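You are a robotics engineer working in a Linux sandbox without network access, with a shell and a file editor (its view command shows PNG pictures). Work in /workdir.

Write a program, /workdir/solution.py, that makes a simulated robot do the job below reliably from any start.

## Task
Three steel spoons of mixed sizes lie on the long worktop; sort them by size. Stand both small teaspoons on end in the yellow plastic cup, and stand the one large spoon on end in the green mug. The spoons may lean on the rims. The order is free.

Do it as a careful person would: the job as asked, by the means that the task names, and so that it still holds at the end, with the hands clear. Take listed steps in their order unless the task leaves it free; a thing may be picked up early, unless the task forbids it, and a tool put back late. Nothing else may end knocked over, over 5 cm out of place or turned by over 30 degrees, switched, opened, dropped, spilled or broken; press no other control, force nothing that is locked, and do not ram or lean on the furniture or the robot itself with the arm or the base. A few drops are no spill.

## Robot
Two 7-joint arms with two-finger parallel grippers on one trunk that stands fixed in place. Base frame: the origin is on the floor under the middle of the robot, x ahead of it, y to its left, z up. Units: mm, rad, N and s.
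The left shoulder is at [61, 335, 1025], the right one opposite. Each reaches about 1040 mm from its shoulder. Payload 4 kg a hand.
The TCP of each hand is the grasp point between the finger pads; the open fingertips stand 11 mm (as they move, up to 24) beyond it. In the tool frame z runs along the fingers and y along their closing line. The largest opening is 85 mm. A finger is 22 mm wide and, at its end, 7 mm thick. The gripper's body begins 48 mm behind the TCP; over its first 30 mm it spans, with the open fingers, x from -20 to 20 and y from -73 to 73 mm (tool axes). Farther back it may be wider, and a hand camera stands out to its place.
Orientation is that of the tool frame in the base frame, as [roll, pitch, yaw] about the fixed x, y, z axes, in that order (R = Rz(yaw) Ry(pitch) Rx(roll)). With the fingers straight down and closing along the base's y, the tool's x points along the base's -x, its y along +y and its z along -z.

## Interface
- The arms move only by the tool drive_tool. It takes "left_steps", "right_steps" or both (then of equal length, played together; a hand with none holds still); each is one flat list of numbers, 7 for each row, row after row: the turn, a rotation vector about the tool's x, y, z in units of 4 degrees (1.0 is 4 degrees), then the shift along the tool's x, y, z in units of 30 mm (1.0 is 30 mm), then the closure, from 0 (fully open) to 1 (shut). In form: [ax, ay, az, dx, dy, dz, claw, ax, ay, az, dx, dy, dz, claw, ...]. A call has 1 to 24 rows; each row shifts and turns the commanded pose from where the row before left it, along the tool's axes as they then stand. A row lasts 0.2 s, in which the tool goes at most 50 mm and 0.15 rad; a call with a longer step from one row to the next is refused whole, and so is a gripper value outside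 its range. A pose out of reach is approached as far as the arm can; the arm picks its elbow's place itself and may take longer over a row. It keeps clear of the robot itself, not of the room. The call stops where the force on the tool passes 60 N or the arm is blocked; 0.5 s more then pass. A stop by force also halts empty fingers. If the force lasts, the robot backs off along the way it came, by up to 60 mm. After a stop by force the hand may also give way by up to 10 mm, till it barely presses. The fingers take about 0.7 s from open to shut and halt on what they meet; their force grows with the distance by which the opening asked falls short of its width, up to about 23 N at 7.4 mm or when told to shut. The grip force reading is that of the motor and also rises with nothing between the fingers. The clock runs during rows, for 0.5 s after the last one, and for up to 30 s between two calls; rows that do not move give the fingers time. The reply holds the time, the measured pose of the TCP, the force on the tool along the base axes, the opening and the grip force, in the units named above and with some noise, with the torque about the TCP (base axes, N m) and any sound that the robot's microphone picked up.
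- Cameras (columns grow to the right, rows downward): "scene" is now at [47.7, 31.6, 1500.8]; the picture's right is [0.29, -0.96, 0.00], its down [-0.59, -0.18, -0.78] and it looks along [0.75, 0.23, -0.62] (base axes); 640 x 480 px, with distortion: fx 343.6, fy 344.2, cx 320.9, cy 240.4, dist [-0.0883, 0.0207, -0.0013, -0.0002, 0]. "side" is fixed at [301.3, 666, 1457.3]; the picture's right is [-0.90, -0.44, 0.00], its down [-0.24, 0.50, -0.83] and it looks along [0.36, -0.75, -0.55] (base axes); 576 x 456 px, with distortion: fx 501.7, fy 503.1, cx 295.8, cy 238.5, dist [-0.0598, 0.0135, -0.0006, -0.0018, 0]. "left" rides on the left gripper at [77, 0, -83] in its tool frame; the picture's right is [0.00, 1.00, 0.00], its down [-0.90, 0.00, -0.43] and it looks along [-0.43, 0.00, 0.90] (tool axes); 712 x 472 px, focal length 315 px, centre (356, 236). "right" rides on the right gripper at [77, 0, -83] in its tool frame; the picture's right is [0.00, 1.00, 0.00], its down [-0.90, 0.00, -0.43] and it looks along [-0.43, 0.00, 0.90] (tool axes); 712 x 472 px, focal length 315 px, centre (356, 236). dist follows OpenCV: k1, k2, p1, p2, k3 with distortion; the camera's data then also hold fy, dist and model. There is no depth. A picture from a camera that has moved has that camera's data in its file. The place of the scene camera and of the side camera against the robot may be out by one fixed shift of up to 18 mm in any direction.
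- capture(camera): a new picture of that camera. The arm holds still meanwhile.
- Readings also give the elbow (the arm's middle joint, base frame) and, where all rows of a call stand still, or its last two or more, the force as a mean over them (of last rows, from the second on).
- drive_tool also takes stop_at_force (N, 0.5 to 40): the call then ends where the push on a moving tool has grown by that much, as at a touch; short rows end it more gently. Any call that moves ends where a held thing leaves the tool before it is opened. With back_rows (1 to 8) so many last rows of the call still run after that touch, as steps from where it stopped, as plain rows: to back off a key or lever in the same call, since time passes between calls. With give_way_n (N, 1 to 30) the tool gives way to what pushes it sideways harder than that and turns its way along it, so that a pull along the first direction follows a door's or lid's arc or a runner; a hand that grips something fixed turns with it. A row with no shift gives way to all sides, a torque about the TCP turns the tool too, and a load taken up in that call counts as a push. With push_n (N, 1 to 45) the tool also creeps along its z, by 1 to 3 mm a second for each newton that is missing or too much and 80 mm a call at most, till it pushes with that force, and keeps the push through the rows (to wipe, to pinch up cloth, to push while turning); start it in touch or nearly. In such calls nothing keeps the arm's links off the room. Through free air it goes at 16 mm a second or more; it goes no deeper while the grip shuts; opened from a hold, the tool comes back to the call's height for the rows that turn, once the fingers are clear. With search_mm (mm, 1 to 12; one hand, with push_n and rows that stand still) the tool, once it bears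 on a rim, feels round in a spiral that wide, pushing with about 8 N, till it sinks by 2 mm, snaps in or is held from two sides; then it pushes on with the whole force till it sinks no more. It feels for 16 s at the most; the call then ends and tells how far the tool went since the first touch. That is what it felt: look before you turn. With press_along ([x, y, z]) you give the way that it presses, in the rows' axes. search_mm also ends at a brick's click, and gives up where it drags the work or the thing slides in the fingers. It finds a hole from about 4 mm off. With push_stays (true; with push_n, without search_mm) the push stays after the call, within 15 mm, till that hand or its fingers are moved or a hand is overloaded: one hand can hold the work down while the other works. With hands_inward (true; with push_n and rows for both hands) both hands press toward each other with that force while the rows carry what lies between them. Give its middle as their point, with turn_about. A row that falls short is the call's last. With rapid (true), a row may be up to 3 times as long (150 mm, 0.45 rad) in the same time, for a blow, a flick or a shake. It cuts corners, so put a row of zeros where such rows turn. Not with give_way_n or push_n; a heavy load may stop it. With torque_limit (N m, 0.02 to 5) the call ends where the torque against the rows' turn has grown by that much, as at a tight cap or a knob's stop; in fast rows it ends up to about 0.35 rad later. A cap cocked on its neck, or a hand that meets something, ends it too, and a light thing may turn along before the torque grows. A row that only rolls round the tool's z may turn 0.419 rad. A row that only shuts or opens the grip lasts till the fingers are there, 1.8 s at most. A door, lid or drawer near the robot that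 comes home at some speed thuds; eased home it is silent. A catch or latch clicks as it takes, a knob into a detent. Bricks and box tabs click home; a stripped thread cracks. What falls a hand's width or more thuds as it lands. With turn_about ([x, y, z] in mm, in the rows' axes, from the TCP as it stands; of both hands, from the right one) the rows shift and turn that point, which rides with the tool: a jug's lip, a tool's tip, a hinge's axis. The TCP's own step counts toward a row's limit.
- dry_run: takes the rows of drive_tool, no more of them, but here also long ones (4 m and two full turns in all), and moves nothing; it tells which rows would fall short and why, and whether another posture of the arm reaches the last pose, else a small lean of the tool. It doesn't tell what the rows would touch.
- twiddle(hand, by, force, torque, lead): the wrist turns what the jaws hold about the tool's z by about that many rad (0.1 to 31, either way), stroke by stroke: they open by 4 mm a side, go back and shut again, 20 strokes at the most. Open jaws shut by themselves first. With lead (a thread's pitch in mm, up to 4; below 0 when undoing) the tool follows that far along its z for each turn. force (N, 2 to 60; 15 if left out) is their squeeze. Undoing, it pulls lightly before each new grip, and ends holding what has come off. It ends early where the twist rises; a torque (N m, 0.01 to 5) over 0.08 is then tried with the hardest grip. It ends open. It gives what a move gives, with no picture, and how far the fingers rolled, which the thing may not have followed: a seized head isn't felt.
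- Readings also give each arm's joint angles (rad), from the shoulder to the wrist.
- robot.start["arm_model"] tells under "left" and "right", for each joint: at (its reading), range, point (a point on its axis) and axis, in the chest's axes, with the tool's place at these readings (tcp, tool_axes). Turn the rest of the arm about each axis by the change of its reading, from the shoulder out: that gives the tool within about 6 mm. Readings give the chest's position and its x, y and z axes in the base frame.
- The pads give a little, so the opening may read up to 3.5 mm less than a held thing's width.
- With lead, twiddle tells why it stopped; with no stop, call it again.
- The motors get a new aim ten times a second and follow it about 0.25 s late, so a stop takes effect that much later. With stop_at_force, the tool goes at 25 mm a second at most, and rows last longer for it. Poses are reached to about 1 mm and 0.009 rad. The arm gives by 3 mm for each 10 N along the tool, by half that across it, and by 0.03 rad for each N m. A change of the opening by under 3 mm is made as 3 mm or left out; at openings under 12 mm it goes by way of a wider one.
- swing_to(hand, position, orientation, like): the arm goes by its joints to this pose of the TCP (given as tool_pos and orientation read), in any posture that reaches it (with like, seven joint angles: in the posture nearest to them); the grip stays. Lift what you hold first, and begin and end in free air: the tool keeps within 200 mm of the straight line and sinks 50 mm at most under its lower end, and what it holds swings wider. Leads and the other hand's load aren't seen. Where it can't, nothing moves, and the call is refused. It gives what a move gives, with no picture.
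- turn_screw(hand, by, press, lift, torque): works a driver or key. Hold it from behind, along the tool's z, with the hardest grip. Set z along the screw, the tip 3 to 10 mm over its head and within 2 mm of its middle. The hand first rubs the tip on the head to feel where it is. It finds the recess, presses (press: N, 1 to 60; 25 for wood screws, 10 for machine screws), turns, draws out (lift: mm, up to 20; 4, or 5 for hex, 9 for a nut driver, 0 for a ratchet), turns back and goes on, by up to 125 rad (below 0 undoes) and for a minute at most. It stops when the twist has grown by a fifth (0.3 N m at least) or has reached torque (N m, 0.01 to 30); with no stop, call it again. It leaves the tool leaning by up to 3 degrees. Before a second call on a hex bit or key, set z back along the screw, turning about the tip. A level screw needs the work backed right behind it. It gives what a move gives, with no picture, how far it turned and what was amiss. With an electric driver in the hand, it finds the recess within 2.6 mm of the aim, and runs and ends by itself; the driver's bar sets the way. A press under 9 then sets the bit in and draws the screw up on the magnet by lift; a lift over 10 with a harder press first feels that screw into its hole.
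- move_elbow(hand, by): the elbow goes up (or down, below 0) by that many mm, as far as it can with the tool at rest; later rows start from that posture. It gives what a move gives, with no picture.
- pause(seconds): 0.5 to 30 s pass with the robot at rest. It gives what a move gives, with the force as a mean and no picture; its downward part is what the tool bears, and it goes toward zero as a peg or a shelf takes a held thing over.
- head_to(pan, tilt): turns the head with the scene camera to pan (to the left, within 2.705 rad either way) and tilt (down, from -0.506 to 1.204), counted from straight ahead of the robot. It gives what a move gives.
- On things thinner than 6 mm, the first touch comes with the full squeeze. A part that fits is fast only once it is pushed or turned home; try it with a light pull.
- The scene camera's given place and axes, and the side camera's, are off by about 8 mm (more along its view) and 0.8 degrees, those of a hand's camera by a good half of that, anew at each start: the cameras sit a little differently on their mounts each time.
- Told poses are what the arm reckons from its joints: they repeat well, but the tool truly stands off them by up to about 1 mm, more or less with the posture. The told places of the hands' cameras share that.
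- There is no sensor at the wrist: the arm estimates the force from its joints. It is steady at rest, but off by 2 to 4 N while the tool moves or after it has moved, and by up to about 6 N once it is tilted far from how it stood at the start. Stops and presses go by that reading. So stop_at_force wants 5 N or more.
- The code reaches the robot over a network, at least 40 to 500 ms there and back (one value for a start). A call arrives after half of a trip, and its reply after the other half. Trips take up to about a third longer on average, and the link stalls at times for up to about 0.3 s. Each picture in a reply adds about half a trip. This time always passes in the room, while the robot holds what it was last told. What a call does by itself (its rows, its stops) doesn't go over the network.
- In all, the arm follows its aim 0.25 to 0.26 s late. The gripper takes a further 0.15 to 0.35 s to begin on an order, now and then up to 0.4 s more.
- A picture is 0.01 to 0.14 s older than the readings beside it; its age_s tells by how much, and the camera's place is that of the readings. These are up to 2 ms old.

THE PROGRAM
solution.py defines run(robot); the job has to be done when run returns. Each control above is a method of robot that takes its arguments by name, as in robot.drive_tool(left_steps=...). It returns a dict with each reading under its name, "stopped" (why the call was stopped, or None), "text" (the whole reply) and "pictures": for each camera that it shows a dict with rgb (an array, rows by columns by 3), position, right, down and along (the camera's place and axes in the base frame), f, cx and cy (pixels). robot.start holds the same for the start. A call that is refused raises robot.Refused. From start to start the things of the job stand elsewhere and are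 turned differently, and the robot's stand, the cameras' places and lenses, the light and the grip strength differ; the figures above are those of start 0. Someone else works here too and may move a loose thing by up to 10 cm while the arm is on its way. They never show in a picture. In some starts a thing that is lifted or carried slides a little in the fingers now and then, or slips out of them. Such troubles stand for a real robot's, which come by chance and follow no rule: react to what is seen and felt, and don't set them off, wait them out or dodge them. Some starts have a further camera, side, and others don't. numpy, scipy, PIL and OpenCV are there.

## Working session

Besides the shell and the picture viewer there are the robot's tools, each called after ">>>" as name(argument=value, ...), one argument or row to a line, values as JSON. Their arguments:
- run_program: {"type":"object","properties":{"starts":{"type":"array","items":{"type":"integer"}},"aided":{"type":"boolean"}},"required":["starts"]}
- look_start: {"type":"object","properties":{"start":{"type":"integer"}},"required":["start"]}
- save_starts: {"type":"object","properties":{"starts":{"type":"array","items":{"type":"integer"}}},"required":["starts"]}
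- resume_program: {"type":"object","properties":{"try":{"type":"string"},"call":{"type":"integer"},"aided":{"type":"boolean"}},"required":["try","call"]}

Start 0 reads:
clock: 0.0
left_tool_pos: [430.5, 161.2, 1141.3]
left_orientation: [-3.142, -0.002, -3.14]
left_wrist_force: [0.0, 0.0, 0.0]
left_wrist_torque: [0.0, 0.0, 0.0]
left_gripper_width: 85.1
left_gripper_force: 0.1
left_joint angles: [0.154, 0.246, -0.372, 1.286, 0.089, 1.625, 2.63]
left_elbow: [160.1, 319.9, 1433.2]
right_tool_pos: [362.1, -102.1, 1146.8]
right_orientation: [-3.142, 0.0, -3.142]
right_wrist_force: [0.0, 0.0, 0.0]
right_wrist_torque: [0.0, 0.0, 0.0]
right_gripper_width: 85.1
right_gripper_force: 0.1
right_joint angles: [0.578, 0.157, -0.082, 1.365, 0.012, 1.621, 2.484]
right_elbow: [118.0, -299.1, 1439.8]
chest position: [-0.0, 0.0, 1024.6]
chest axes: [[1.0, -0.0002, 0.0], [0.0002, 1.0, 0.0], [0.0, 0.0, 1.0]]
head pan, tilt: [0.295, 0.67]
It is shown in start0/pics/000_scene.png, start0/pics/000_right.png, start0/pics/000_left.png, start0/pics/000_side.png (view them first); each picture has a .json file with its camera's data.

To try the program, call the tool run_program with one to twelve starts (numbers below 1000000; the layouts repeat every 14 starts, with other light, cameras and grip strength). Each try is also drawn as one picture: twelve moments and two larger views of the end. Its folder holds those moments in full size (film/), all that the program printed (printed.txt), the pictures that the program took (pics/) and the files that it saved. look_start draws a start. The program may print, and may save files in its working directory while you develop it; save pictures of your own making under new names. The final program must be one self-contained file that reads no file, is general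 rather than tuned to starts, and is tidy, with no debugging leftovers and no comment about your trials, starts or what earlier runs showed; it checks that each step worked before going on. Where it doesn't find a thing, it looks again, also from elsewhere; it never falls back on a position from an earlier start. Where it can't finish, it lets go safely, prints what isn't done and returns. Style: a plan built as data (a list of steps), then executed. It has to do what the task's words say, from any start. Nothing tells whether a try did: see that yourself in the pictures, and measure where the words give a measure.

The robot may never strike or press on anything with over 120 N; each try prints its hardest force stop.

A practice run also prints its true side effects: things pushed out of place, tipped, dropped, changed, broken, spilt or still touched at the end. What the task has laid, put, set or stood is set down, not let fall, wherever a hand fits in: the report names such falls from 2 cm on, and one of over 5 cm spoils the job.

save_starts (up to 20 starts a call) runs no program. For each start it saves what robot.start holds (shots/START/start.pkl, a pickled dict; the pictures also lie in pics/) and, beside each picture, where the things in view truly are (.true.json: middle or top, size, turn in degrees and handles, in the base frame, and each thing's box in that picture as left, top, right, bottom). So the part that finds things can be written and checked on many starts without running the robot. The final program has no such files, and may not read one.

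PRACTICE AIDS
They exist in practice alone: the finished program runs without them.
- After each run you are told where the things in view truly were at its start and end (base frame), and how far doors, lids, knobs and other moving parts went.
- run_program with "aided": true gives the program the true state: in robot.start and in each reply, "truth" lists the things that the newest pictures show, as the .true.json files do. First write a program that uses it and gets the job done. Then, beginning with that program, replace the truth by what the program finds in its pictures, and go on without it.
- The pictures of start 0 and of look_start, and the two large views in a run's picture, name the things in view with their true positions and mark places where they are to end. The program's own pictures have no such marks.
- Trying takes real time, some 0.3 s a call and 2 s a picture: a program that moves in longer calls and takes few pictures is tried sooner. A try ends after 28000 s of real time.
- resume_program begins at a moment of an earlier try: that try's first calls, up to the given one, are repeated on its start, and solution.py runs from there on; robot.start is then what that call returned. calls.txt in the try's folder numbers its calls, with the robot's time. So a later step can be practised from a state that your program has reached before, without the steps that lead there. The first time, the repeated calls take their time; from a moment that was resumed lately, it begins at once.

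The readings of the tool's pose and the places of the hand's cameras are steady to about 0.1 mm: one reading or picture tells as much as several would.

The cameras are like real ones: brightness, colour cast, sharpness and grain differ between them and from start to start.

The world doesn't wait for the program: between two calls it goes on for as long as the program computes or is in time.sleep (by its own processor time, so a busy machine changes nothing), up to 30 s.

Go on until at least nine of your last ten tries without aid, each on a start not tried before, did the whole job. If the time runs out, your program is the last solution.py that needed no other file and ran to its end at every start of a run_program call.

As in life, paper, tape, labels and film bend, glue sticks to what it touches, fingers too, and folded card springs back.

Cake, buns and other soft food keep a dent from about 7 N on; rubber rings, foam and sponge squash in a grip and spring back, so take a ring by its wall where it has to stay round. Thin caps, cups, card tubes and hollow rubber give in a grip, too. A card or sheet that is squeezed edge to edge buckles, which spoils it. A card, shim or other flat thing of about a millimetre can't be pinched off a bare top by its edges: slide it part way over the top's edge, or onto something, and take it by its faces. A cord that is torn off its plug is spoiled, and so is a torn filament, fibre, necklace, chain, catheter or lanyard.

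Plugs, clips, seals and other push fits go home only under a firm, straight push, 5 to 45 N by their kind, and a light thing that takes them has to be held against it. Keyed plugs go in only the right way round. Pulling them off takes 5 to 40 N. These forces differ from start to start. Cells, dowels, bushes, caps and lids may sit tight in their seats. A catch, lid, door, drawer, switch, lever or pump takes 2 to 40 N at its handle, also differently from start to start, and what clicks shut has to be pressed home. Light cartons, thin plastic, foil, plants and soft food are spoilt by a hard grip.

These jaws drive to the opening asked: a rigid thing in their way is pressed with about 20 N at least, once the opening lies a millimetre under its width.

```bash
cd /workdir; ls -laR . | head -50; cat start0/pics/*.json; nproc; free -g; python3 -c "import numpy, scipy, cv2, PIL; print(numpy.__version__, scipy.__version__, cv2.__version__, PIL.__version__)"; python3 --version; pip list 2>/dev/null
```

```text
.:
total 16
drwxr-xr-x  4 agent agent 4096 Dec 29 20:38 .
drwxr-xr-x 22 root  root  4096 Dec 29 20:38 ..
drwxr-xr-x  2 agent agent 4096 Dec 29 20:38 pics
drwxr-xr-x  3 agent agent 4096 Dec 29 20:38 start0

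./pics:
total 8
drwxr-xr-x 2 agent agent 4096 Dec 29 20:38 .
drwxr-xr-x 4 agent agent 4096 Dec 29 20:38 ..

./start0:
total 12
drwxr-xr-x 3 agent agent 4096 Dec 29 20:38 .
drwxr-xr-x 4 agent agent 4096 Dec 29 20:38 ..
drwxr-xr-x 2 agent agent 4096 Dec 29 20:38 pics

./start0/pics:
total 1736
drwxr-xr-x 2 agent agent   4096 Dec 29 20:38 .
drwxr-xr-x 3 agent agent   4096 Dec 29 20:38 ..
-rw-r--r-- 1 agent agent    193 Jan  1  1970 000_left.json
-rw-r--r-- 1 agent agent 449826 Jan  1  1970 000_left.png
-rw-r--r-- 1 agent agent    194 Jan  1  1970 000_right.json
-rw-r--r-- 1 agent agent 456342 Jan  1  1970 000_right.png
-rw-r--r-- 1 agent agent    273 Jan  1  1970 000_scene.json
-rw-r--r-- 1 agent agent 438256 Jan  1  1970 000_scene.png
-rw-r--r-- 1 agent agent    277 Jan  1  1970 000_side.json
-rw-r--r-- 1 agent agent 404494 Jan  1  1970 000_side.png
{"position": [353.7, 161.9, 1225.1], "right": [-0.0015, 1.0, 0.0011], "down": [0.9031, 0.0008, 0.4294], "along": [0.4294, 0.0016, -0.9031], "f": 315.2, "cx": 356.0, "cy": 236.0, "age_s": 0.025}{"position": [284.5, -102.2, 1229.2], "right": [0.0006, 1.0, 0.0007], "down": [0.9025, -0.0008, 0.4306], "along": [0.4306, 0.0003, -0.9025], "f": 315.2, "cx": 356.0, "cy": 236.0, "age_s": 0.029}{"position": [47.7, 31.6, 1500.8], "right": [0.291, -0.9567, 0.0], "down": [-0.5942, -0.1808, -0.7838], "along": [0.7498, 0.2281, -0.6211], "f": 343.6, "cx": 320.9, "cy": 240.4, "fy": 344.2, "dist": [-0.0883, 0.0207, -0.0013, -0.0002, 0], "model": "radial", "age_s": 0.055}{"position": [301.3, 666.0, 1457.3], "right": [-0.8996, -0.4367, 0.0], "down": [-0.2412, 0.4969, -0.8336], "along": [0.3641, -0.7499, -0.5523], "f": 501.7, "cx": 295.8, "cy": 238.5, "fy": 503.1, "dist": [-0.0598, 0.0135, -0.0006, -0.0018, 0], "model": "radial", "age_s": 0.027}2
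               total        used        free      shared  buff/cache   available
Mem:               3           0           3           0           0           3
Swap:              0           0           0
2.3.5 1.16.1 4.12.0 12.3.0
Python 3.13.15
```

View /workdir/start0/pics/000_scene.png

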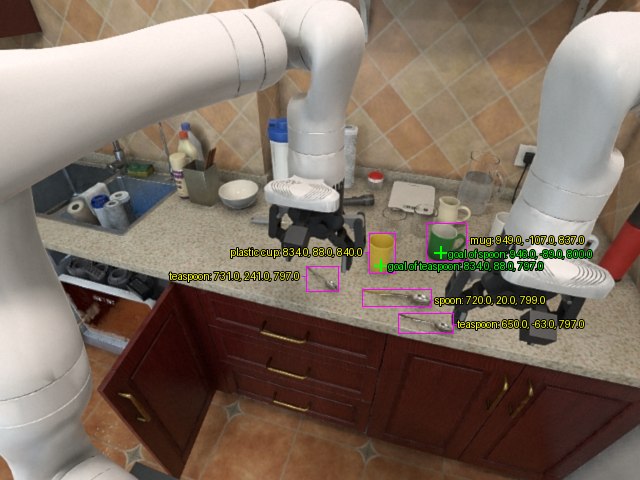

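View /workdir/start0/pics/000_right.png

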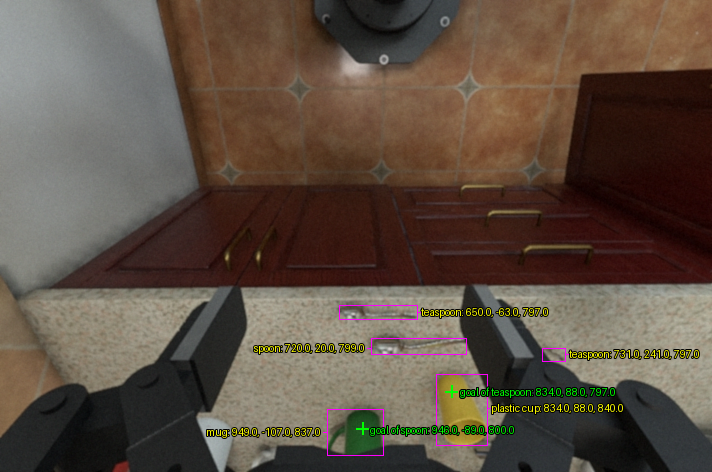

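View /workdir/start0/pics/000_left.png

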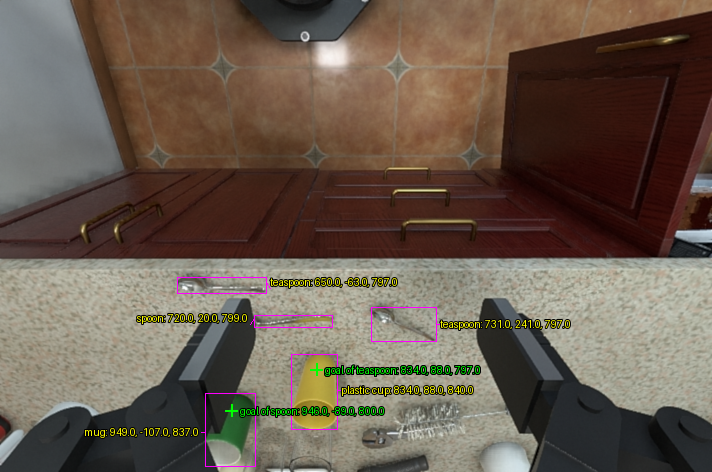

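View /workdir/start0/pics/000_side.png

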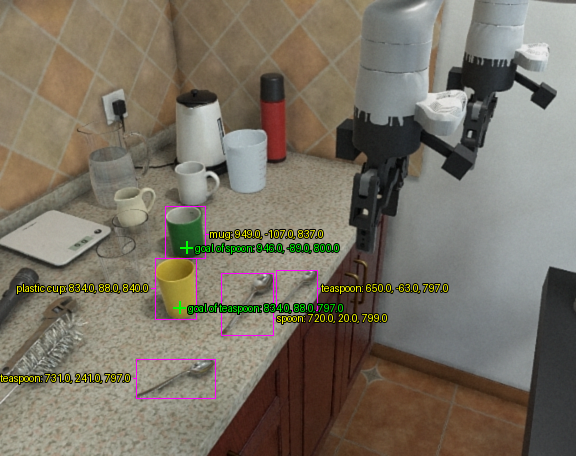

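>>> save_starts(
  starts=[0,1,2,3,4,5,6,7,8,9,10,11,12,13,14,15,16,17,18,19],
)

```text
shots/0: start.pkl, pics/000_scene.true.json, pics/000_right.true.json, pics/000_left.true.json, pics/000_side.true.json
shots/1: start.pkl, pics/000_scene.true.json, pics/000_right.true.json, pics/000_left.true.json, pics/000_side.true.json
shots/2: start.pkl, pics/000_scene.true.json, pics/000_right.true.json, pics/000_left.true.json, pics/000_side.true.json
shots/3: start.pkl, pics/000_scene.true.json, pics/000_right.true.json, pics/000_left.true.json, pics/000_side.true.json
shots/4: start.pkl, pics/000_scene.true.json, pics/000_right.true.json, pics/000_left.true.json, pics/000_side.true.json
shots/5: start.pkl, pics/000_scene.true.json, pics/000_right.true.json, pics/000_left.true.json, pics/000_side.true.json
shots/6: start.pkl, pics/000_scene.true.json, pics/000_right.true.json, pics/000_left.true.json, pics/000_side.true.json
shots/7: start.pkl, pics/000_scene.true.json, pics/000_right.true.json, pics/000_left.true.json, pics/000_side.true.json
shots/8: start.pkl, pics/000_scene.true.json, pics/000_right.true.json, pics/000_left.true.json, pics/000_side.true.json
shots/9: start.pkl, pics/000_scene.true.json, pics/000_right.true.json, pics/000_left.true.json, pics/000_side.true.json
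shots/10: start.pkl, pics/000_scene.true.json, pics/000_right.true.json, pics/000_left.true.json, pics/000_side.true.json
shots/11: start.pkl, pics/000_scene.true.json, pics/000_right.true.json, pics/000_left.true.json, pics/000_side.true.json
shots/12: start.pkl, pics/000_scene.true.json, pics/000_right.true.json, pics/000_left.true.json, pics/000_side.true.json
shots/13: start.pkl, pics/000_scene.true.json, pics/000_right.true.json, pics/000_left.true.json, pics/000_side.true.json
shots/14: start.pkl, pics/000_scene.true.json, pics/000_right.true.json, pics/000_left.true.json, pics/000_side.true.json
shots/15: start.pkl, pics/000_scene.true.json, pics/000_right.true.json, pics/000_left.true.json, pics/000_side.true.json
shots/16: start.pkl, pics/000_scene.true.json, pics/000_right.true.json, pics/000_left.true.json, pics/000_side.true.json
shots/17: start.pkl, pics/000_scene.true.json, pics/000_right.true.json, pics/000_left.true.json, pics/000_side.true.json
shots/18: start.pkl, pics/000_scene.true.json, pics/000_right.true.json, pics/000_left.true.json, pics/000_side.true.json
shots/19: start.pkl, pics/000_scene.true.json, pics/000_right.true.json, pics/000_left.true.json, pics/000_side.true.json
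```

```bash
cd /workdir; ls shots/0 shots/0/pics; cat shots/0/pics/000_scene.true.json; echo; python3 -c "
import pickle, numpy as np
s=pickle.load(open('shots/0/start.pkl','rb'))
for k,v in s.items():
    if k=='pictures':
        for c,p in v.items():
            print(c,{a:(b if a!='rgb' else b.shape) for a,b in p.items()})
    else: print(k,':',v)
"
```

```text
shots/0:
pics
start.pkl

shots/0/pics:
000_left.json
000_left.png
000_left.true.json
000_right.json
000_right.png
000_right.true.json
000_scene.json
000_scene.png
000_scene.true.json
000_side.json
000_side.png
000_side.true.json
{"time_s": 0.0, "things": [{"name": "teaspoon", "centre": [731.0, 241.0, 797.0], "size": [140.0, 29.0, 14.0], "yaw": -124.0, "tilt": 0, "foot_top_z": [790.0, 804.0], "handles": [[742.0, 257.0, 797.0]], "box": [306, 266, 338, 291]}, {"name": "plastic cup", "centre": [834.0, 88.0, 840.0], "size": [74.0, 72.0, 100.0], "yaw": -143.0, "tilt": 0, "foot_top_z": [790.0, 890.0], "box": [369, 233, 395, 273]}, {"name": "spoon", "centre": [720.0, 20.0, 799.0], "size": [189.0, 39.0, 18.0], "yaw": -90.0, "tilt": 0, "foot_top_z": [790.0, 808.0], "handles": [[720.0, 46.0, 798.0]], "box": [362, 289, 431, 306]}, {"name": "mug", "centre": [949.0, -107.0, 837.0], "size": [116.0, 78.0, 95.0], "yaw": -82.0, "tilt": 0, "foot_top_z": [790.0, 885.0], "handles": [[957.0, -160.0, 845.0]], "box": [426, 223, 466, 261]}, {"name": "teaspoon", "centre": [650.0, -63.0, 797.0], "size": [140.0, 29.0, 14.0], "yaw": -99.0, "tilt": 0, "foot_top_z": [790.0, 804.0], "handles": [[653.0, -44.0, 797.0]], "box": [398, 313, 453, 333]}]}
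stopped : None
text : clock: 0.0
left_tool_pos: [430.5, 161.2, 1141.3]
left_orientation: [-3.142, -0.002, -3.14]
left_wrist_force: [0.0, 0.0, 0.0]
left_wrist_torque: [0.0, 0.0, 0.0]
left_gripper_width: 85.1
left_gripper_force: 0.1
left_joint angles: [0.154, 0.246, -0.372, 1.286, 0.089, 1.625, 2.63]
left_elbow: [160.1, 319.9, 1433.2]
right_tool_pos: [362.1, -102.1, 1146.8]
right_orientation: [-3.142, 0.0, -3.142]
right_wrist_force: [0.0, 0.0, 0.0]
right_wrist_torque: [0.0, 0.0, 0.0]
right_gripper_width: 85.1
right_gripper_force: 0.1
right_joint angles: [0.578, 0.157, -0.082, 1.365, 0.012, 1.621, 2.484]
right_elbow: [118.0, -299.1, 1439.8]
chest position: [-0.0, 0.0, 1024.6]
chest axes: [[1.0, -0.0002, 0.0], [0.0002, 1.0, 0.0], [0.0, 0.0, 1.0]]
head pan, tilt: [0.295, 0.67]
clock : 0.0
left_tool_pos : [430.5, 161.2, 1141.3]
left_orientation : [-3.142, -0.002, -3.14]
left_wrist_force : [0.0, 0.0, 0.0]
left_wrist_torque : [0.0, 0.0, 0.0]
left_gripper_width : 85.1
left_gripper_force : 0.1
left_joint angles : [0.154, 0.246, -0.372, 1.286, 0.089, 1.625, 2.63]
left_elbow : [160.1, 319.9, 1433.2]
right_tool_pos : [362.1, -102.1, 1146.8]
right_orientation : [-3.142, 0.0, -3.142]
right_wrist_force : [0.0, 0.0, 0.0]
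right_wrist_torque : [0.0, 0.0, 0.0]
right_gripper_width : 85.1
right_gripper_force : 0.1
right_joint angles : [0.578, 0.157, -0.082, 1.365, 0.012, 1.621, 2.484]
right_elbow : [118.0, -299.1, 1439.8]
chest position : [-0.0, 0.0, 1024.6]
chest axes : [[1.0, -0.0002, 0.0], [0.0002, 1.0, 0.0], [0.0, 0.0, 1.0]]
head pan, tilt : [0.295, 0.67]
scene {'position': array([  47.7,   31.6, 1500.8]), 'right': array([ 0.291 , -0.9567,  0.    ]), 'down': array([-0.5942, -0.1808, -0.7838]), 'along': array([ 0.7498,  0.2281, -0.6211]), 'f': 343.6, 'cx': 320.9, 'cy': 240.4, 'fy': 344.2, 'dist': array([-0.0883,  0.0207, -0.0013, -0.0002,  0.    ]), 'model': 'radial', 'age_s': 0.055, 'rgb': (480, 640, 3)}
right {'position': array([ 284.5, -102.2, 1229.2]), 'right': array([6.e-04, 1.e+00, 7.e-04]), 'down': array([ 9.025e-01, -8.000e-04,  4.306e-01]), 'along': array([ 4.306e-01,  3.000e-04, -9.025e-01]), 'f': 315.2, 'cx': 356.0, 'cy': 236.0, 'age_s': 0.029, 'rgb': (472, 712, 3)}
left {'position': array([ 353.7,  161.9, 1225.1]), 'right': array([-0.0015,  1.    ,  0.0011]), 'down': array([9.031e-01, 8.000e-04, 4.294e-01]), 'along': array([ 0.4294,  0.0016, -0.9031]), 'f': 315.2, 'cx': 356.0, 'cy': 236.0, 'age_s': 0.025, 'rgb': (472, 712, 3)}
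side {'position': array([ 301.3,  666. , 1457.3]), 'right': array([-0.8996, -0.4367,  0.    ]), 'down': array([-0.2412,  0.4969, -0.8336]), 'along': array([ 0.3641, -0.7499, -0.5523]), 'f': 501.7, 'cx': 295.8, 'cy': 238.5, 'fy': 503.1, 'dist': array([-0.0598,  0.0135, -0.0006, -0.0018,  0.    ]), 'model': 'radial', 'age_s': 0.027, 'rgb': (456, 576, 3)}
arm_model : {'left': {'at': [0.15341, 0.24644, -0.37123, 1.28648, 0.08849, 1.6256, 2.63004], 'range': [[-3.05433, 3.05433], [-2.19911, 2.19911], [-3.05433, 3.05433], [0.03491, 2.53073], [-3.05433, 3.05433], [-2.04204, 2.04204], [-3.05433, 3.05433]], 'point': [[60.0, 330.0, -128.4], [60.8, 335.3, 0.0], [112.5, 333.8, 204.0], [160.1, 320.4, 408.6], [338.7, 213.3, 420.4], [430.9, 161.6, 426.1], [430.7, 161.4, 258.7]], 'axis': [[0.0, 0.0, -1.0], [0.1528, 0.9883, 0.0], [0.2411, -0.0373, 0.9698], [0.4901, 0.8672, -0.0885], [0.8716, -0.4872, 0.0539], [0.4879, 0.8729, -0.0003], [-0.001, 0.0002, -1.0]], 'slides': [False, False, False, False, False, False, False], 'tcp': [430.5, 161.5, 116.6], 'tool_axes': [[-1.0, -0.0019, 0.001], [-0.0019, 1.0, 0.0002], [-0.001, 0.0002, -1.0]]}, 'right': {'at': [0.57701, 0.15708, -0.08133, 1.36432, 0.01292, 1.62054, 2.48448], 'range': [[-3.05433, 3.05433], [-2.19911, 2.19911], [-3.05433, 3.05433], [0.03491, 2.53073], [-3.05433, 3.05433], [-2.04204, 2.04204], [-3.05433, 3.05433]], 'point': [[60.0, -330.0, -128.4], [62.9, -334.5, 0.0], [94.0, -321.9, 207.8], [117.7, -298.9, 415.7], [278.6, -166.8, 426.2], [362.3, -102.0, 431.4], [362.2, -101.9, 264.0]], 'axis': [[0.0, 0.0, 1.0], [-0.5455, 0.8381, 0.0], [-0.131, -0.0853, -0.9877], [-0.6111, 0.7915, 0.0127], [-0.791, -0.6098, -0.0499], [-0.6106, 0.7919, -0.0001], [-0.0002, 0.0, 1.0]], 'slides': [False, False, False, False, False, False, False], 'tcp':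 [362.2, -101.9, 121.9], 'tool_axes': [[-1.0, 0.0004, -0.0002], [0.0004, 1.0, 0.0], [0.0002, 0.0, -1.0]]}}
```

```bash
cd /workdir; python3 -c "
import pickle, json, glob
for i in range(20):
    s=pickle.load(open(f'shots/{i}/start.pkl','rb'))
    print(i, s['left_tool_pos'], s['right_tool_pos'], list(s['pictures']), s['pictures']['scene']['position'], s['pictures']['left']['f'], s['pictures']['left']['rgb'].shape)
    seen={}
    for f in glob.glob(f'shots/{i}/pics/*.true.json'):
        t=json.load(open(f))
        for o in (t if isinstance(t,list) else t.get('things',t)):
            seen[json.dumps({k:v for k,v in o.items() if 'box' not in k})]=1
    for k in seen: print('    ',k)
"
```

```text
0 [430.5, 161.2, 1141.3] [362.1, -102.1, 1146.8] ['scene', 'right', 'left', 'side'] [  47.7   31.6 1500.8] 315.2 (472, 712, 3)
     {"name": "teaspoon", "centre": [731.0, 241.0, 797.0], "size": [140.0, 29.0, 14.0], "yaw": -124.0, "tilt": 0, "foot_top_z": [790.0, 804.0], "handles": [[742.0, 257.0, 797.0]]}
     {"name": "plastic cup", "centre": [834.0, 88.0, 840.0], "size": [74.0, 72.0, 100.0], "yaw": -143.0, "tilt": 0, "foot_top_z": [790.0, 890.0]}
     {"name": "spoon", "centre": [720.0, 20.0, 799.0], "size": [189.0, 39.0, 18.0], "yaw": -90.0, "tilt": 0, "foot_top_z": [790.0, 808.0], "handles": [[720.0, 46.0, 798.0]]}
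     {"name": "mug", "centre": [949.0, -107.0, 837.0], "size": [116.0, 78.0, 95.0], "yaw": -82.0, "tilt": 0, "foot_top_z": [790.0, 885.0], "handles": [[957.0, -160.0, 845.0]]}
     {"name": "teaspoon", "centre": [650.0, -63.0, 797.0], "size": [140.0, 29.0, 14.0], "yaw": -99.0, "tilt": 0, "foot_top_z": [790.0, 804.0], "handles": [[653.0, -44.0, 797.0]]}
1 [364.0, 91.6, 1166.6] [412.3, -204.3, 1106.0] ['scene', 'right', 'left', 'side'] [  46.5    7.8 1490.7] 315.2 (472, 712, 3)
     {"name": "teaspoon", "centre": [703.0, 197.0, 797.0], "size": [140.0, 29.0, 14.0], "yaw": 150.0, "tilt": 0, "foot_top_z": [790.0, 804.0], "handles": [[720.0, 187.0, 797.0]]}
     {"name": "plastic cup", "centre": [842.0, 53.0, 840.0], "size": [74.0, 72.0, 100.0], "yaw": -167.0, "tilt": 0, "foot_top_z": [790.0, 890.0]}
     {"name": "spoon", "centre": [752.0, -24.0, 799.0], "size": [189.0, 39.0, 18.0], "yaw": -98.0, "tilt": 0, "foot_top_z": [790.0, 808.0], "handles": [[755.0, 2.0, 798.0]]}
     {"name": "mug", "centre": [902.0, -170.0, 837.0], "size": [116.0, 78.0, 95.0], "yaw": -142.0, "tilt": 0, "foot_top_z": [790.0, 885.0], "handles": [[860.0, -203.0, 845.0]]}
     {"name": "teaspoon", "centre": [691.0, -363.0, 797.0], "size": [140.0, 29.0, 14.0], "yaw": 42.0, "tilt": 0, "foot_top_z": [790.0, 804.0], "handles": [[677.0, -376.0, 797.0]]}
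2 [314.0, 567.8, 1080.4] [432.0, -157.3, 1113.0] ['scene', 'right', 'left', 'side'] [  57.4   -6.6 1512.9] 315.2 (472, 712, 3)
     {"name": "teaspoon", "centre": [786.0, 224.0, 797.0], "size": [140.0, 29.0, 14.0], "yaw": -81.0, "tilt": 0, "foot_top_z": [790.0, 804.0], "handles": [[783.0, 243.0, 797.0]]}
     {"name": "plastic cup", "centre": [944.0, 14.0, 840.0], "size": [74.0, 72.0, 100.0], "yaw": 75.0, "tilt": 0, "foot_top_z": [790.0, 890.0]}
     {"name": "spoon", "centre": [770.0, 20.0, 799.0], "size": [189.0, 39.0, 18.0], "yaw": -90.0, "tilt": 0, "foot_top_z": [790.0, 808.0], "handles": [[770.0, 46.0, 798.0]]}
     {"name": "mug", "centre": [811.0, -202.0, 837.0], "size": [116.0, 78.0, 95.0], "yaw": -139.0, "tilt": 0, "foot_top_z": [790.0, 885.0], "handles": [[771.0, -237.0, 845.0]]}
     {"name": "teaspoon", "centre": [690.0, -75.0, 797.0], "size": [140.0, 29.0, 14.0], "yaw": 94.0, "tilt": 0, "foot_top_z": [790.0, 804.0], "handles": [[691.0, -94.0, 797.0]]}
3 [335.5, 544.4, 1080.8] [325.4, -188.8, 1185.1] ['scene', 'right', 'left', 'side'] [  45.     6.9 1488.3] 315.2 (472, 712, 3)
     {"name": "teaspoon", "centre": [737.0, 180.0, 797.0], "size": [140.0, 29.0, 14.0], "yaw": -16.0, "tilt": 0, "foot_top_z": [790.0, 804.0], "handles": [[718.0, 185.0, 797.0]]}
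     {"name": "plastic cup", "centre": [885.0, 14.0, 840.0], "size": [74.0, 72.0, 100.0], "yaw": -6.0, "tilt": 0, "foot_top_z": [790.0, 890.0]}
     {"name": "spoon", "centre": [767.0, -127.0, 799.0], "size": [189.0, 39.0, 18.0], "yaw": 52.0, "tilt": 0, "foot_top_z": [790.0, 808.0], "handles": [[751.0, -148.0, 798.0]]}
     {"name": "mug", "centre": [978.0, -160.0, 837.0], "size": [116.0, 78.0, 95.0], "yaw": -156.0, "tilt": 0, "foot_top_z": [790.0, 885.0], "handles": [[929.0, -182.0, 845.0]]}
     {"name": "teaspoon", "centre": [711.0, -323.0, 797.0], "size": [140.0, 29.0, 14.0], "yaw": -49.0, "tilt": 0, "foot_top_z": [790.0, 804.0], "handles": [[698.0, -309.0, 797.0]]}
4 [305.9, 577.8, 1112.6] [340.4, -160.1, 1199.4] ['scene', 'right', 'left', 'side'] [  42.1   17.  1486. ] 315.2 (472, 712, 3)
     {"name": "teaspoon", "centre": [730.0, 437.0, 797.0], "size": [140.0, 29.0, 14.0], "yaw": -64.0, "tilt": 0, "foot_top_z": [790.0, 804.0], "handles": [[721.0, 454.0, 797.0]]}
     {"name": "plastic cup", "centre": [825.0, 125.0, 840.0], "size": [74.0, 72.0, 100.0], "yaw": 44.0, "tilt": 0, "foot_top_z": [790.0, 890.0]}
     {"name": "spoon", "centre": [709.0, 84.0, 799.0], "size": [189.0, 39.0, 18.0], "yaw": -88.0, "tilt": 0, "foot_top_z": [790.0, 808.0], "handles": [[708.0, 110.0, 798.0]]}
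     {"name": "mug", "centre": [823.0, -183.0, 837.0], "size": [116.0, 78.0, 95.0], "yaw": 17.0, "tilt": 0, "foot_top_z": [790.0, 885.0], "handles": [[874.0, -168.0, 845.0]]}
     {"name": "teaspoon", "centre": [709.0, -318.0, 797.0], "size": [140.0, 29.0, 14.0], "yaw": 106.0, "tilt": 0, "foot_top_z": [790.0, 804.0], "handles": [[715.0, -337.0, 797.0]]}
5 [437.4, 141.6, 1143.4] [380.1, -258.8, 1158.8] ['scene', 'right', 'left', 'side'] [  41.8   -5.2 1483.5] 315.2 (472, 712, 3)
     {"name": "teaspoon", "centre": [773.0, 146.0, 797.0], "size": [140.0, 29.0, 14.0], "yaw": 126.0, "tilt": 0, "foot_top_z": [790.0, 804.0], "handles": [[784.0, 130.0, 797.0]]}
     {"name": "plastic cup", "centre": [941.0, -42.0, 840.0], "size": [74.0, 72.0, 100.0], "yaw": -172.0, "tilt": 0, "foot_top_z": [790.0, 890.0]}
     {"name": "spoon", "centre": [755.0, -92.0, 799.0], "size": [189.0, 39.0, 18.0], "yaw": 77.0, "tilt": 0, "foot_top_z": [790.0, 808.0], "handles": [[749.0, -118.0, 798.0]]}
     {"name": "mug", "centre": [881.0, -210.0, 837.0], "size": [116.0, 78.0, 95.0], "yaw": -96.0, "tilt": 0, "foot_top_z": [790.0, 885.0], "handles": [[875.0, -263.0, 845.0]]}
     {"name": "teaspoon", "centre": [756.0, -420.0, 797.0], "size": [140.0, 29.0, 14.0], "yaw": -95.0, "tilt": 0, "foot_top_z": [790.0, 804.0], "handles": [[758.0, -401.0, 797.0]]}
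6 [338.0, 542.9, 1161.4] [404.2, -219.3, 1169.1] ['scene', 'right', 'left', 'side'] [  57.6   -4.1 1513.1] 315.2 (472, 712, 3)
     {"name": "teaspoon", "centre": [782.0, 295.0, 797.0], "size": [140.0, 29.0, 14.0], "yaw": -163.0, "tilt": 0, "foot_top_z": [790.0, 804.0], "handles": [[801.0, 301.0, 797.0]]}
     {"name": "plastic cup", "centre": [855.0, 18.0, 840.0], "size": [74.0, 72.0, 100.0], "yaw": -163.0, "tilt": 0, "foot_top_z": [790.0, 890.0]}
     {"name": "spoon", "centre": [733.0, 8.0, 799.0], "size": [189.0, 39.0, 18.0], "yaw": 65.0, "tilt": 0, "foot_top_z": [790.0, 808.0], "handles": [[722.0, -16.0, 798.0]]}
     {"name": "mug", "centre": [896.0, -270.0, 837.0], "size": [116.0, 78.0, 95.0], "yaw": 157.0, "tilt": 0, "foot_top_z": [790.0, 885.0], "handles": [[847.0, -249.0, 845.0]]}
     {"name": "teaspoon", "centre": [801.0, -486.0, 797.0], "size": [140.0, 29.0, 14.0], "yaw": 148.0, "tilt": 0, "foot_top_z": [790.0, 804.0], "handles": [[817.0, -496.0, 797.0]]}
7 [324.5, 556.3, 1114.6] [407.6, -213.0, 1163.1] ['scene', 'right', 'left', 'side'] [  54.5   13.5 1506.9] 315.2 (472, 712, 3)
     {"name": "teaspoon", "centre": [691.0, 372.0, 797.0], "size": [140.0, 29.0, 14.0], "yaw": -72.0, "tilt": 0, "foot_top_z": [790.0, 804.0], "handles": [[685.0, 390.0, 797.0]]}
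     {"name": "plastic cup", "centre": [840.0, 60.0, 840.0], "size": [74.0, 72.0, 100.0], "yaw": 85.0, "tilt": 0, "foot_top_z": [790.0, 890.0]}
     {"name": "spoon", "centre": [708.0, -37.0, 799.0], "size": [189.0, 39.0, 18.0], "yaw": 48.0, "tilt": 0, "foot_top_z": [790.0, 808.0], "handles": [[690.0, -57.0, 798.0]]}
     {"name": "mug", "centre": [821.0, -238.0, 837.0], "size": [116.0, 78.0, 95.0], "yaw": -175.0, "tilt": 0, "foot_top_z": [790.0, 885.0], "handles": [[768.0, -242.0, 845.0]]}
     {"name": "teaspoon", "centre": [823.0, -383.0, 797.0], "size": [140.0, 29.0, 14.0], "yaw": 148.0, "tilt": 0, "foot_top_z": [790.0, 804.0], "handles": [[839.0, -393.0, 797.0]]}
8 [331.5, 550.7, 1140.3] [333.2, -174.5, 1175.7] ['scene', 'right', 'left', 'side'] [  35.5   12.6 1476.5] 315.2 (472, 712, 3)
     {"name": "teaspoon", "centre": [696.0, 367.0, 797.0], "size": [140.0, 29.0, 14.0], "yaw": -99.0, "tilt": 0, "foot_top_z": [790.0, 804.0], "handles": [[699.0, 386.0, 797.0]]}
     {"name": "plastic cup", "centre": [807.0, 49.0, 840.0], "size": [74.0, 72.0, 100.0], "yaw": -4.0, "tilt": 0, "foot_top_z": [790.0, 890.0]}
     {"name": "spoon", "centre": [730.0, -101.0, 799.0], "size": [189.0, 39.0, 18.0], "yaw": -81.0, "tilt": 0, "foot_top_z": [790.0, 808.0], "handles": [[726.0, -75.0, 798.0]]}
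     {"name": "mug", "centre": [880.0, -240.0, 837.0], "size": [116.0, 78.0, 95.0], "yaw": 179.0, "tilt": 0, "foot_top_z": [790.0, 885.0], "handles": [[826.0, -239.0, 845.0]]}
     {"name": "teaspoon", "centre": [716.0, -311.0, 797.0], "size": [140.0, 29.0, 14.0], "yaw": 157.0, "tilt": 0, "foot_top_z": [790.0, 804.0], "handles": [[734.0, -319.0, 797.0]]}
9 [302.3, 581.0, 1104.5] [442.5, -125.5, 1081.2] ['scene', 'right', 'left', 'side'] [  47.2   10.8 1492.5] 315.2 (472, 712, 3)
     {"name": "teaspoon", "centre": [750.0, 378.0, 797.0], "size": [140.0, 29.0, 14.0], "yaw": -119.0, "tilt": 0, "foot_top_z": [790.0, 804.0], "handles": [[759.0, 395.0, 797.0]]}
     {"name": "plastic cup", "centre": [824.0, 83.0, 840.0], "size": [74.0, 72.0, 100.0], "yaw": -61.0, "tilt": 0, "foot_top_z": [790.0, 890.0]}
     {"name": "spoon", "centre": [692.0, 108.0, 799.0], "size": [189.0, 39.0, 18.0], "yaw": -69.0, "tilt": 0, "foot_top_z": [790.0, 808.0], "handles": [[683.0, 133.0, 798.0]]}
     {"name": "mug", "centre": [862.0, -115.0, 837.0], "size": [116.0, 78.0, 95.0], "yaw": 16.0, "tilt": 0, "foot_top_z": [790.0, 885.0], "handles": [[914.0, -100.0, 845.0]]}
     {"name": "teaspoon", "centre": [684.0, -226.0, 797.0], "size": [140.0, 29.0, 14.0], "yaw": -41.0, "tilt": 0, "foot_top_z": [790.0, 804.0], "handles": [[669.0, -213.0, 797.0]]}
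10 [393.8, 236.9, 1131.6] [447.8, -102.4, 1106.3] ['scene', 'right', 'left', 'side'] [  36.6  -12.8 1477.8] 315.2 (472, 712, 3)
     {"name": "teaspoon", "centre": [731.0, 289.0, 797.0], "size": [140.0, 29.0, 14.0], "yaw": 176.0, "tilt": 0, "foot_top_z": [790.0, 804.0], "handles": [[750.0, 287.0, 797.0]]}
     {"name": "plastic cup", "centre": [813.0, 129.0, 840.0], "size": [74.0, 72.0, 100.0], "yaw": -114.0, "tilt": 0, "foot_top_z": [790.0, 890.0]}
     {"name": "spoon", "centre": [720.0, 70.0, 799.0], "size": [189.0, 39.0, 18.0], "yaw": -90.0, "tilt": 0, "foot_top_z": [790.0, 808.0], "handles": [[720.0, 96.0, 798.0]]}
     {"name": "mug", "centre": [921.0, -10.0, 837.0], "size": [116.0, 78.0, 95.0], "yaw": 74.0, "tilt": 0, "foot_top_z": [790.0, 885.0], "handles": [[935.0, 42.0, 845.0]]}
     {"name": "teaspoon", "centre": [640.0, -32.0, 797.0], "size": [140.0, 29.0, 14.0], "yaw": -88.0, "tilt": 0, "foot_top_z": [790.0, 804.0], "handles": [[639.0, -13.0, 797.0]]}
11 [339.7, 540.7, 1162.7] [312.9, -208.7, 1200.4] ['scene', 'right', 'left', 'side'] [  32.8  -33.4 1479.6] 315.2 (472, 712, 3)
     {"name": "teaspoon", "centre": [695.0, 146.0, 797.0], "size": [140.0, 29.0, 14.0], "yaw": 156.0, "tilt": 0, "foot_top_z": [790.0, 804.0], "handles": [[713.0, 138.0, 797.0]]}
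     {"name": "plastic cup", "centre": [819.0, 34.0, 840.0], "size": [74.0, 72.0, 100.0], "yaw": -102.0, "tilt": 0, "foot_top_z": [790.0, 890.0]}
     {"name": "spoon", "centre": [696.0, -51.0, 799.0], "size": [189.0, 39.0, 18.0], "yaw": 93.0, "tilt": 0, "foot_top_z": [790.0, 808.0], "handles": [[697.0, -77.0, 798.0]]}
     {"name": "mug", "centre": [864.0, -239.0, 837.0], "size": [116.0, 78.0, 95.0], "yaw": -158.0, "tilt": 0, "foot_top_z": [790.0, 885.0], "handles": [[815.0, -259.0, 845.0]]}
     {"name": "teaspoon", "centre": [699.0, -345.0, 797.0], "size": [140.0, 29.0, 14.0], "yaw": -162.0, "tilt": 0, "foot_top_z": [790.0, 804.0], "handles": [[717.0, -339.0, 797.0]]}
12 [292.9, 585.6, 1147.2] [365.0, -91.0, 1135.4] ['scene', 'right', 'left', 'side'] [  40.4    2.1 1481.5] 315.2 (472, 712, 3)
     {"name": "teaspoon", "centre": [707.0, 356.0, 797.0], "size": [140.0, 29.0, 14.0], "yaw": 153.0, "tilt": 0, "foot_top_z": [790.0, 804.0], "handles": [[724.0, 347.0, 797.0]]}
     {"name": "plastic cup", "centre": [892.0, 99.0, 840.0], "size": [74.0, 72.0, 100.0], "yaw": 158.0, "tilt": 0, "foot_top_z": [790.0, 890.0]}
     {"name": "spoon", "centre": [695.0, 78.0, 799.0], "size": [189.0, 39.0, 18.0], "yaw": -29.0, "tilt": 0, "foot_top_z": [790.0, 808.0], "handles": [[672.0, 90.0, 798.0]]}
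     {"name": "mug", "centre": [817.0, -58.0, 837.0], "size": [116.0, 78.0, 95.0], "yaw": -93.0, "tilt": 0, "foot_top_z": [790.0, 885.0], "handles": [[814.0, -112.0, 845.0]]}
     {"name": "teaspoon", "centre": [718.0, -240.0, 797.0], "size": [140.0, 29.0, 14.0], "yaw": 166.0, "tilt": 0, "foot_top_z": [790.0, 804.0], "handles": [[737.0, -245.0, 797.0]]}
13 [323.0, 561.0, 1198.4] [405.0, -217.0, 1130.8] ['scene', 'right', 'left', 'side'] [  52.   -10.5 1501.1] 315.2 (472, 712, 3)
     {"name": "teaspoon", "centre": [750.0, 375.0, 797.0], "size": [140.0, 29.0, 14.0], "yaw": -131.0, "tilt": 0, "foot_top_z": [790.0, 804.0], "handles": [[763.0, 390.0, 797.0]]}
     {"name": "plastic cup", "centre": [839.0, 39.0, 840.0], "size": [74.0, 72.0, 100.0], "yaw": -70.0, "tilt": 0, "foot_top_z": [790.0, 890.0]}
     {"name": "spoon", "centre": [742.0, 43.0, 799.0], "size": [189.0, 39.0, 18.0], "yaw": 97.0, "tilt": 0, "foot_top_z": [790.0, 808.0], "handles": [[745.0, 17.0, 798.0]]}
     {"name": "mug", "centre": [853.0, -182.0, 837.0], "size": [116.0, 78.0, 95.0], "yaw": -142.0, "tilt": 0, "foot_top_z": [790.0, 885.0], "handles": [[811.0, -216.0, 845.0]]}
     {"name": "teaspoon", "centre": [697.0, -410.0, 797.0], "size": [140.0, 29.0, 14.0], "yaw": -38.0, "tilt": 0, "foot_top_z": [790.0, 804.0], "handles": [[682.0, -398.0, 797.0]]}
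14 [348.3, 142.8, 1206.7] [346.5, -146.8, 1195.8] ['scene', 'right', 'left', 'side'] [  46.4   32.  1498.7] 315.2 (472, 712, 3)
     {"name": "teaspoon", "centre": [731.0, 241.0, 797.0], "size": [140.0, 29.0, 14.0], "yaw": -124.0, "tilt": 0, "foot_top_z": [790.0, 804.0], "handles": [[742.0, 257.0, 797.0]]}
     {"name": "plastic cup", "centre": [834.0, 88.0, 840.0], "size": [74.0, 72.0, 100.0], "yaw": -143.0, "tilt": 0, "foot_top_z": [790.0, 890.0]}
     {"name": "spoon", "centre": [720.0, 20.0, 799.0], "size": [189.0, 39.0, 18.0], "yaw": -90.0, "tilt": 0, "foot_top_z": [790.0, 808.0], "handles": [[720.0, 46.0, 798.0]]}
     {"name": "mug", "centre": [949.0, -107.0, 837.0], "size": [116.0, 78.0, 95.0], "yaw": -82.0, "tilt": 0, "foot_top_z": [790.0, 885.0], "handles": [[957.0, -160.0, 845.0]]}
     {"name": "teaspoon", "centre": [650.0, -63.0, 797.0], "size": [140.0, 29.0, 14.0], "yaw": -99.0, "tilt": 0, "foot_top_z": [790.0, 804.0], "handles": [[653.0, -44.0, 797.0]]}
15 [332.1, 549.5, 1173.7] [404.6, -218.4, 1170.8] ['scene', 'right', 'left', 'side'] [  38.1  -10.8 1479.5] 315.2 (472, 712, 3)
     {"name": "teaspoon", "centre": [703.0, 197.0, 797.0], "size": [140.0, 29.0, 14.0], "yaw": 149.0, "tilt": 0, "foot_top_z": [790.0, 804.0], "handles": [[720.0, 187.0, 797.0]]}
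     {"name": "plastic cup", "centre": [842.0, 53.0, 840.0], "size": [74.0, 72.0, 100.0], "yaw": -168.0, "tilt": 0, "foot_top_z": [790.0, 890.0]}
     {"name": "spoon", "centre": [752.0, -24.0, 799.0], "size": [189.0, 39.0, 18.0], "yaw": -98.0, "tilt": 0, "foot_top_z": [790.0, 808.0], "handles": [[755.0, 2.0, 798.0]]}
     {"name": "mug", "centre": [902.0, -170.0, 837.0], "size": [116.0, 78.0, 95.0], "yaw": -142.0, "tilt": 0, "foot_top_z": [790.0, 885.0], "handles": [[860.0, -203.0, 845.0]]}
     {"name": "teaspoon", "centre": [691.0, -363.0, 797.0], "size": [140.0, 29.0, 14.0], "yaw": 42.0, "tilt": 0, "foot_top_z": [790.0, 804.0], "handles": [[677.0, -376.0, 797.0]]}
16 [429.1, 165.5, 1135.8] [341.4, -158.1, 1209.5] ['scene', 'right', 'left', 'side'] [  52.5   14.9 1503.1] 315.2 (472, 712, 3)
     {"name": "teaspoon", "centre": [786.0, 224.0, 797.0], "size": [140.0, 29.0, 14.0], "yaw": -81.0, "tilt": 0, "foot_top_z": [790.0, 804.0], "handles": [[783.0, 243.0, 797.0]]}
     {"name": "plastic cup", "centre": [944.0, 14.0, 840.0], "size": [74.0, 72.0, 100.0], "yaw": 75.0, "tilt": 0, "foot_top_z": [790.0, 890.0]}
     {"name": "spoon", "centre": [770.0, 20.0, 799.0], "size": [189.0, 39.0, 18.0], "yaw": -90.0, "tilt": 0, "foot_top_z": [790.0, 808.0], "handles": [[770.0, 46.0, 798.0]]}
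     {"name": "mug", "centre": [811.0, -202.0, 837.0], "size": [116.0, 78.0, 95.0], "yaw": -139.0, "tilt": 0, "foot_top_z": [790.0, 885.0], "handles": [[771.0, -237.0, 845.0]]}
     {"name": "teaspoon", "centre": [690.0, -75.0, 797.0], "size": [140.0, 29.0, 14.0], "yaw": 94.0, "tilt": 0, "foot_top_z": [790.0, 804.0], "handles": [[691.0, -94.0, 797.0]]}
17 [363.6, 98.0, 1163.7] [342.2, -156.2, 1179.2] ['scene', 'right', 'left', 'side'] [  43.   -10.4 1485.8] 315.2 (472, 712, 3)
     {"name": "teaspoon", "centre": [737.0, 180.0, 797.0], "size": [140.0, 29.0, 14.0], "yaw": -16.0, "tilt": 0, "foot_top_z": [790.0, 804.0], "handles": [[718.0, 185.0, 797.0]]}
     {"name": "plastic cup", "centre": [885.0, 14.0, 840.0], "size": [74.0, 72.0, 100.0], "yaw": -6.0, "tilt": 0, "foot_top_z": [790.0, 890.0]}
     {"name": "spoon", "centre": [767.0, -127.0, 799.0], "size": [189.0, 39.0, 18.0], "yaw": 52.0, "tilt": 0, "foot_top_z": [790.0, 808.0], "handles": [[751.0, -148.0, 798.0]]}
     {"name": "mug", "centre": [978.0, -160.0, 837.0], "size": [116.0, 78.0, 95.0], "yaw": -156.0, "tilt": 0, "foot_top_z": [790.0, 885.0], "handles": [[929.0, -182.0, 845.0]]}
     {"name": "teaspoon", "centre": [711.0, -323.0, 797.0], "size": [140.0, 29.0, 14.0], "yaw": -49.0, "tilt": 0, "foot_top_z": [790.0, 804.0], "handles": [[698.0, -309.0, 797.0]]}
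18 [308.0, 576.9, 1172.0] [410.0, -208.5, 1150.4] ['scene', 'right', 'left', 'side'] [  52.2    4.3 1500.7] 315.2 (472, 712, 3)
     {"name": "teaspoon", "centre": [730.0, 437.0, 797.0], "size": [140.0, 29.0, 14.0], "yaw": -64.0, "tilt": 0, "foot_top_z": [790.0, 804.0], "handles": [[721.0, 454.0, 797.0]]}
     {"name": "plastic cup", "centre": [825.0, 125.0, 840.0], "size": [74.0, 72.0, 100.0], "yaw": 44.0, "tilt": 0, "foot_top_z": [790.0, 890.0]}
     {"name": "spoon", "centre": [709.0, 84.0, 799.0], "size": [189.0, 39.0, 18.0], "yaw": -88.0, "tilt": 0, "foot_top_z": [790.0, 808.0], "handles": [[708.0, 110.0, 798.0]]}
     {"name": "mug", "centre": [823.0, -183.0, 837.0], "size": [116.0, 78.0, 95.0], "yaw": 17.0, "tilt": 0, "foot_top_z": [790.0, 885.0], "handles": [[874.0, -168.0, 845.0]]}
     {"name": "teaspoon", "centre": [709.0, -318.0, 797.0], "size": [140.0, 29.0, 14.0], "yaw": 106.0, "tilt": 0, "foot_top_z": [790.0, 804.0], "handles": [[715.0, -337.0, 797.0]]}
19 [448.0, 604.6, 1081.4] [402.2, -223.3, 1176.4] ['scene', 'right', 'left', 'side'] [  41.1  -35.5 1491.8] 315.2 (472, 712, 3)
     {"name": "teaspoon", "centre": [773.0, 146.0, 797.0], "size": [140.0, 29.0, 14.0], "yaw": 126.0, "tilt": 0, "foot_top_z": [790.0, 804.0], "handles": [[784.0, 130.0, 797.0]]}
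     {"name": "plastic cup", "centre": [941.0, -42.0, 840.0], "size": [74.0, 72.0, 100.0], "yaw": -172.0, "tilt": 0, "foot_top_z": [790.0, 890.0]}
     {"name": "spoon", "centre": [755.0, -92.0, 799.0], "size": [189.0, 39.0, 18.0], "yaw": 77.0, "tilt": 0, "foot_top_z": [790.0, 808.0], "handles": [[749.0, -118.0, 798.0]]}
     {"name": "mug", "centre": [881.0, -210.0, 837.0], "size": [116.0, 78.0, 95.0], "yaw": -96.0, "tilt": 0, "foot_top_z": [790.0, 885.0], "handles": [[875.0, -263.0, 845.0]]}
     {"name": "teaspoon", "centre": [756.0, -420.0, 797.0], "size": [140.0, 29.0, 14.0], "yaw": -95.0, "tilt": 0, "foot_top_z": [790.0, 804.0], "handles": [[758.0, -401.0, 797.0]]}
```

```bash
cd /workdir; mkdir -p dev v; cat > dev/mont.py <<'E'
import sys, cv2, numpy as np
def mont(files, cols, out, scale=1.0):
    ims=[cv2.imread(f) if isinstance(f,str) else f for f in files]
    ims=[cv2.resize(i,None,fx=scale,fy=scale,interpolation=cv2.INTER_AREA if scale<1 else cv2.INTER_CUBIC) for i in ims]
    h=max(i.shape[0] for i in ims); w=max(i.shape[1] for i in ims)
    rows=(len(ims)+cols-1)//cols
    M=np.zeros((rows*h,cols*w,3),np.uint8)
    for k,i in enumerate(ims):
        M[(k//cols)*h:(k//cols)*h+i.shape[0],(k%cols)*w:(k%cols)*w+i.shape[1]]=i
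    cv2.imwrite(out,M)
if __name__=='__main__':
    mont(sys.argv[4:],int(sys.argv[2]),sys.argv[1],float(sys.argv[3]))
E
python3 dev/mont.py v/a.png 3 1 shots/{1,2,3,4,5,6}/pics/000_scene.png;  python3 dev/mont.py v/b.png 3 1 shots/{7,8,9,10,11,12}/pics/000_side.png
```

```text
(no output)
```

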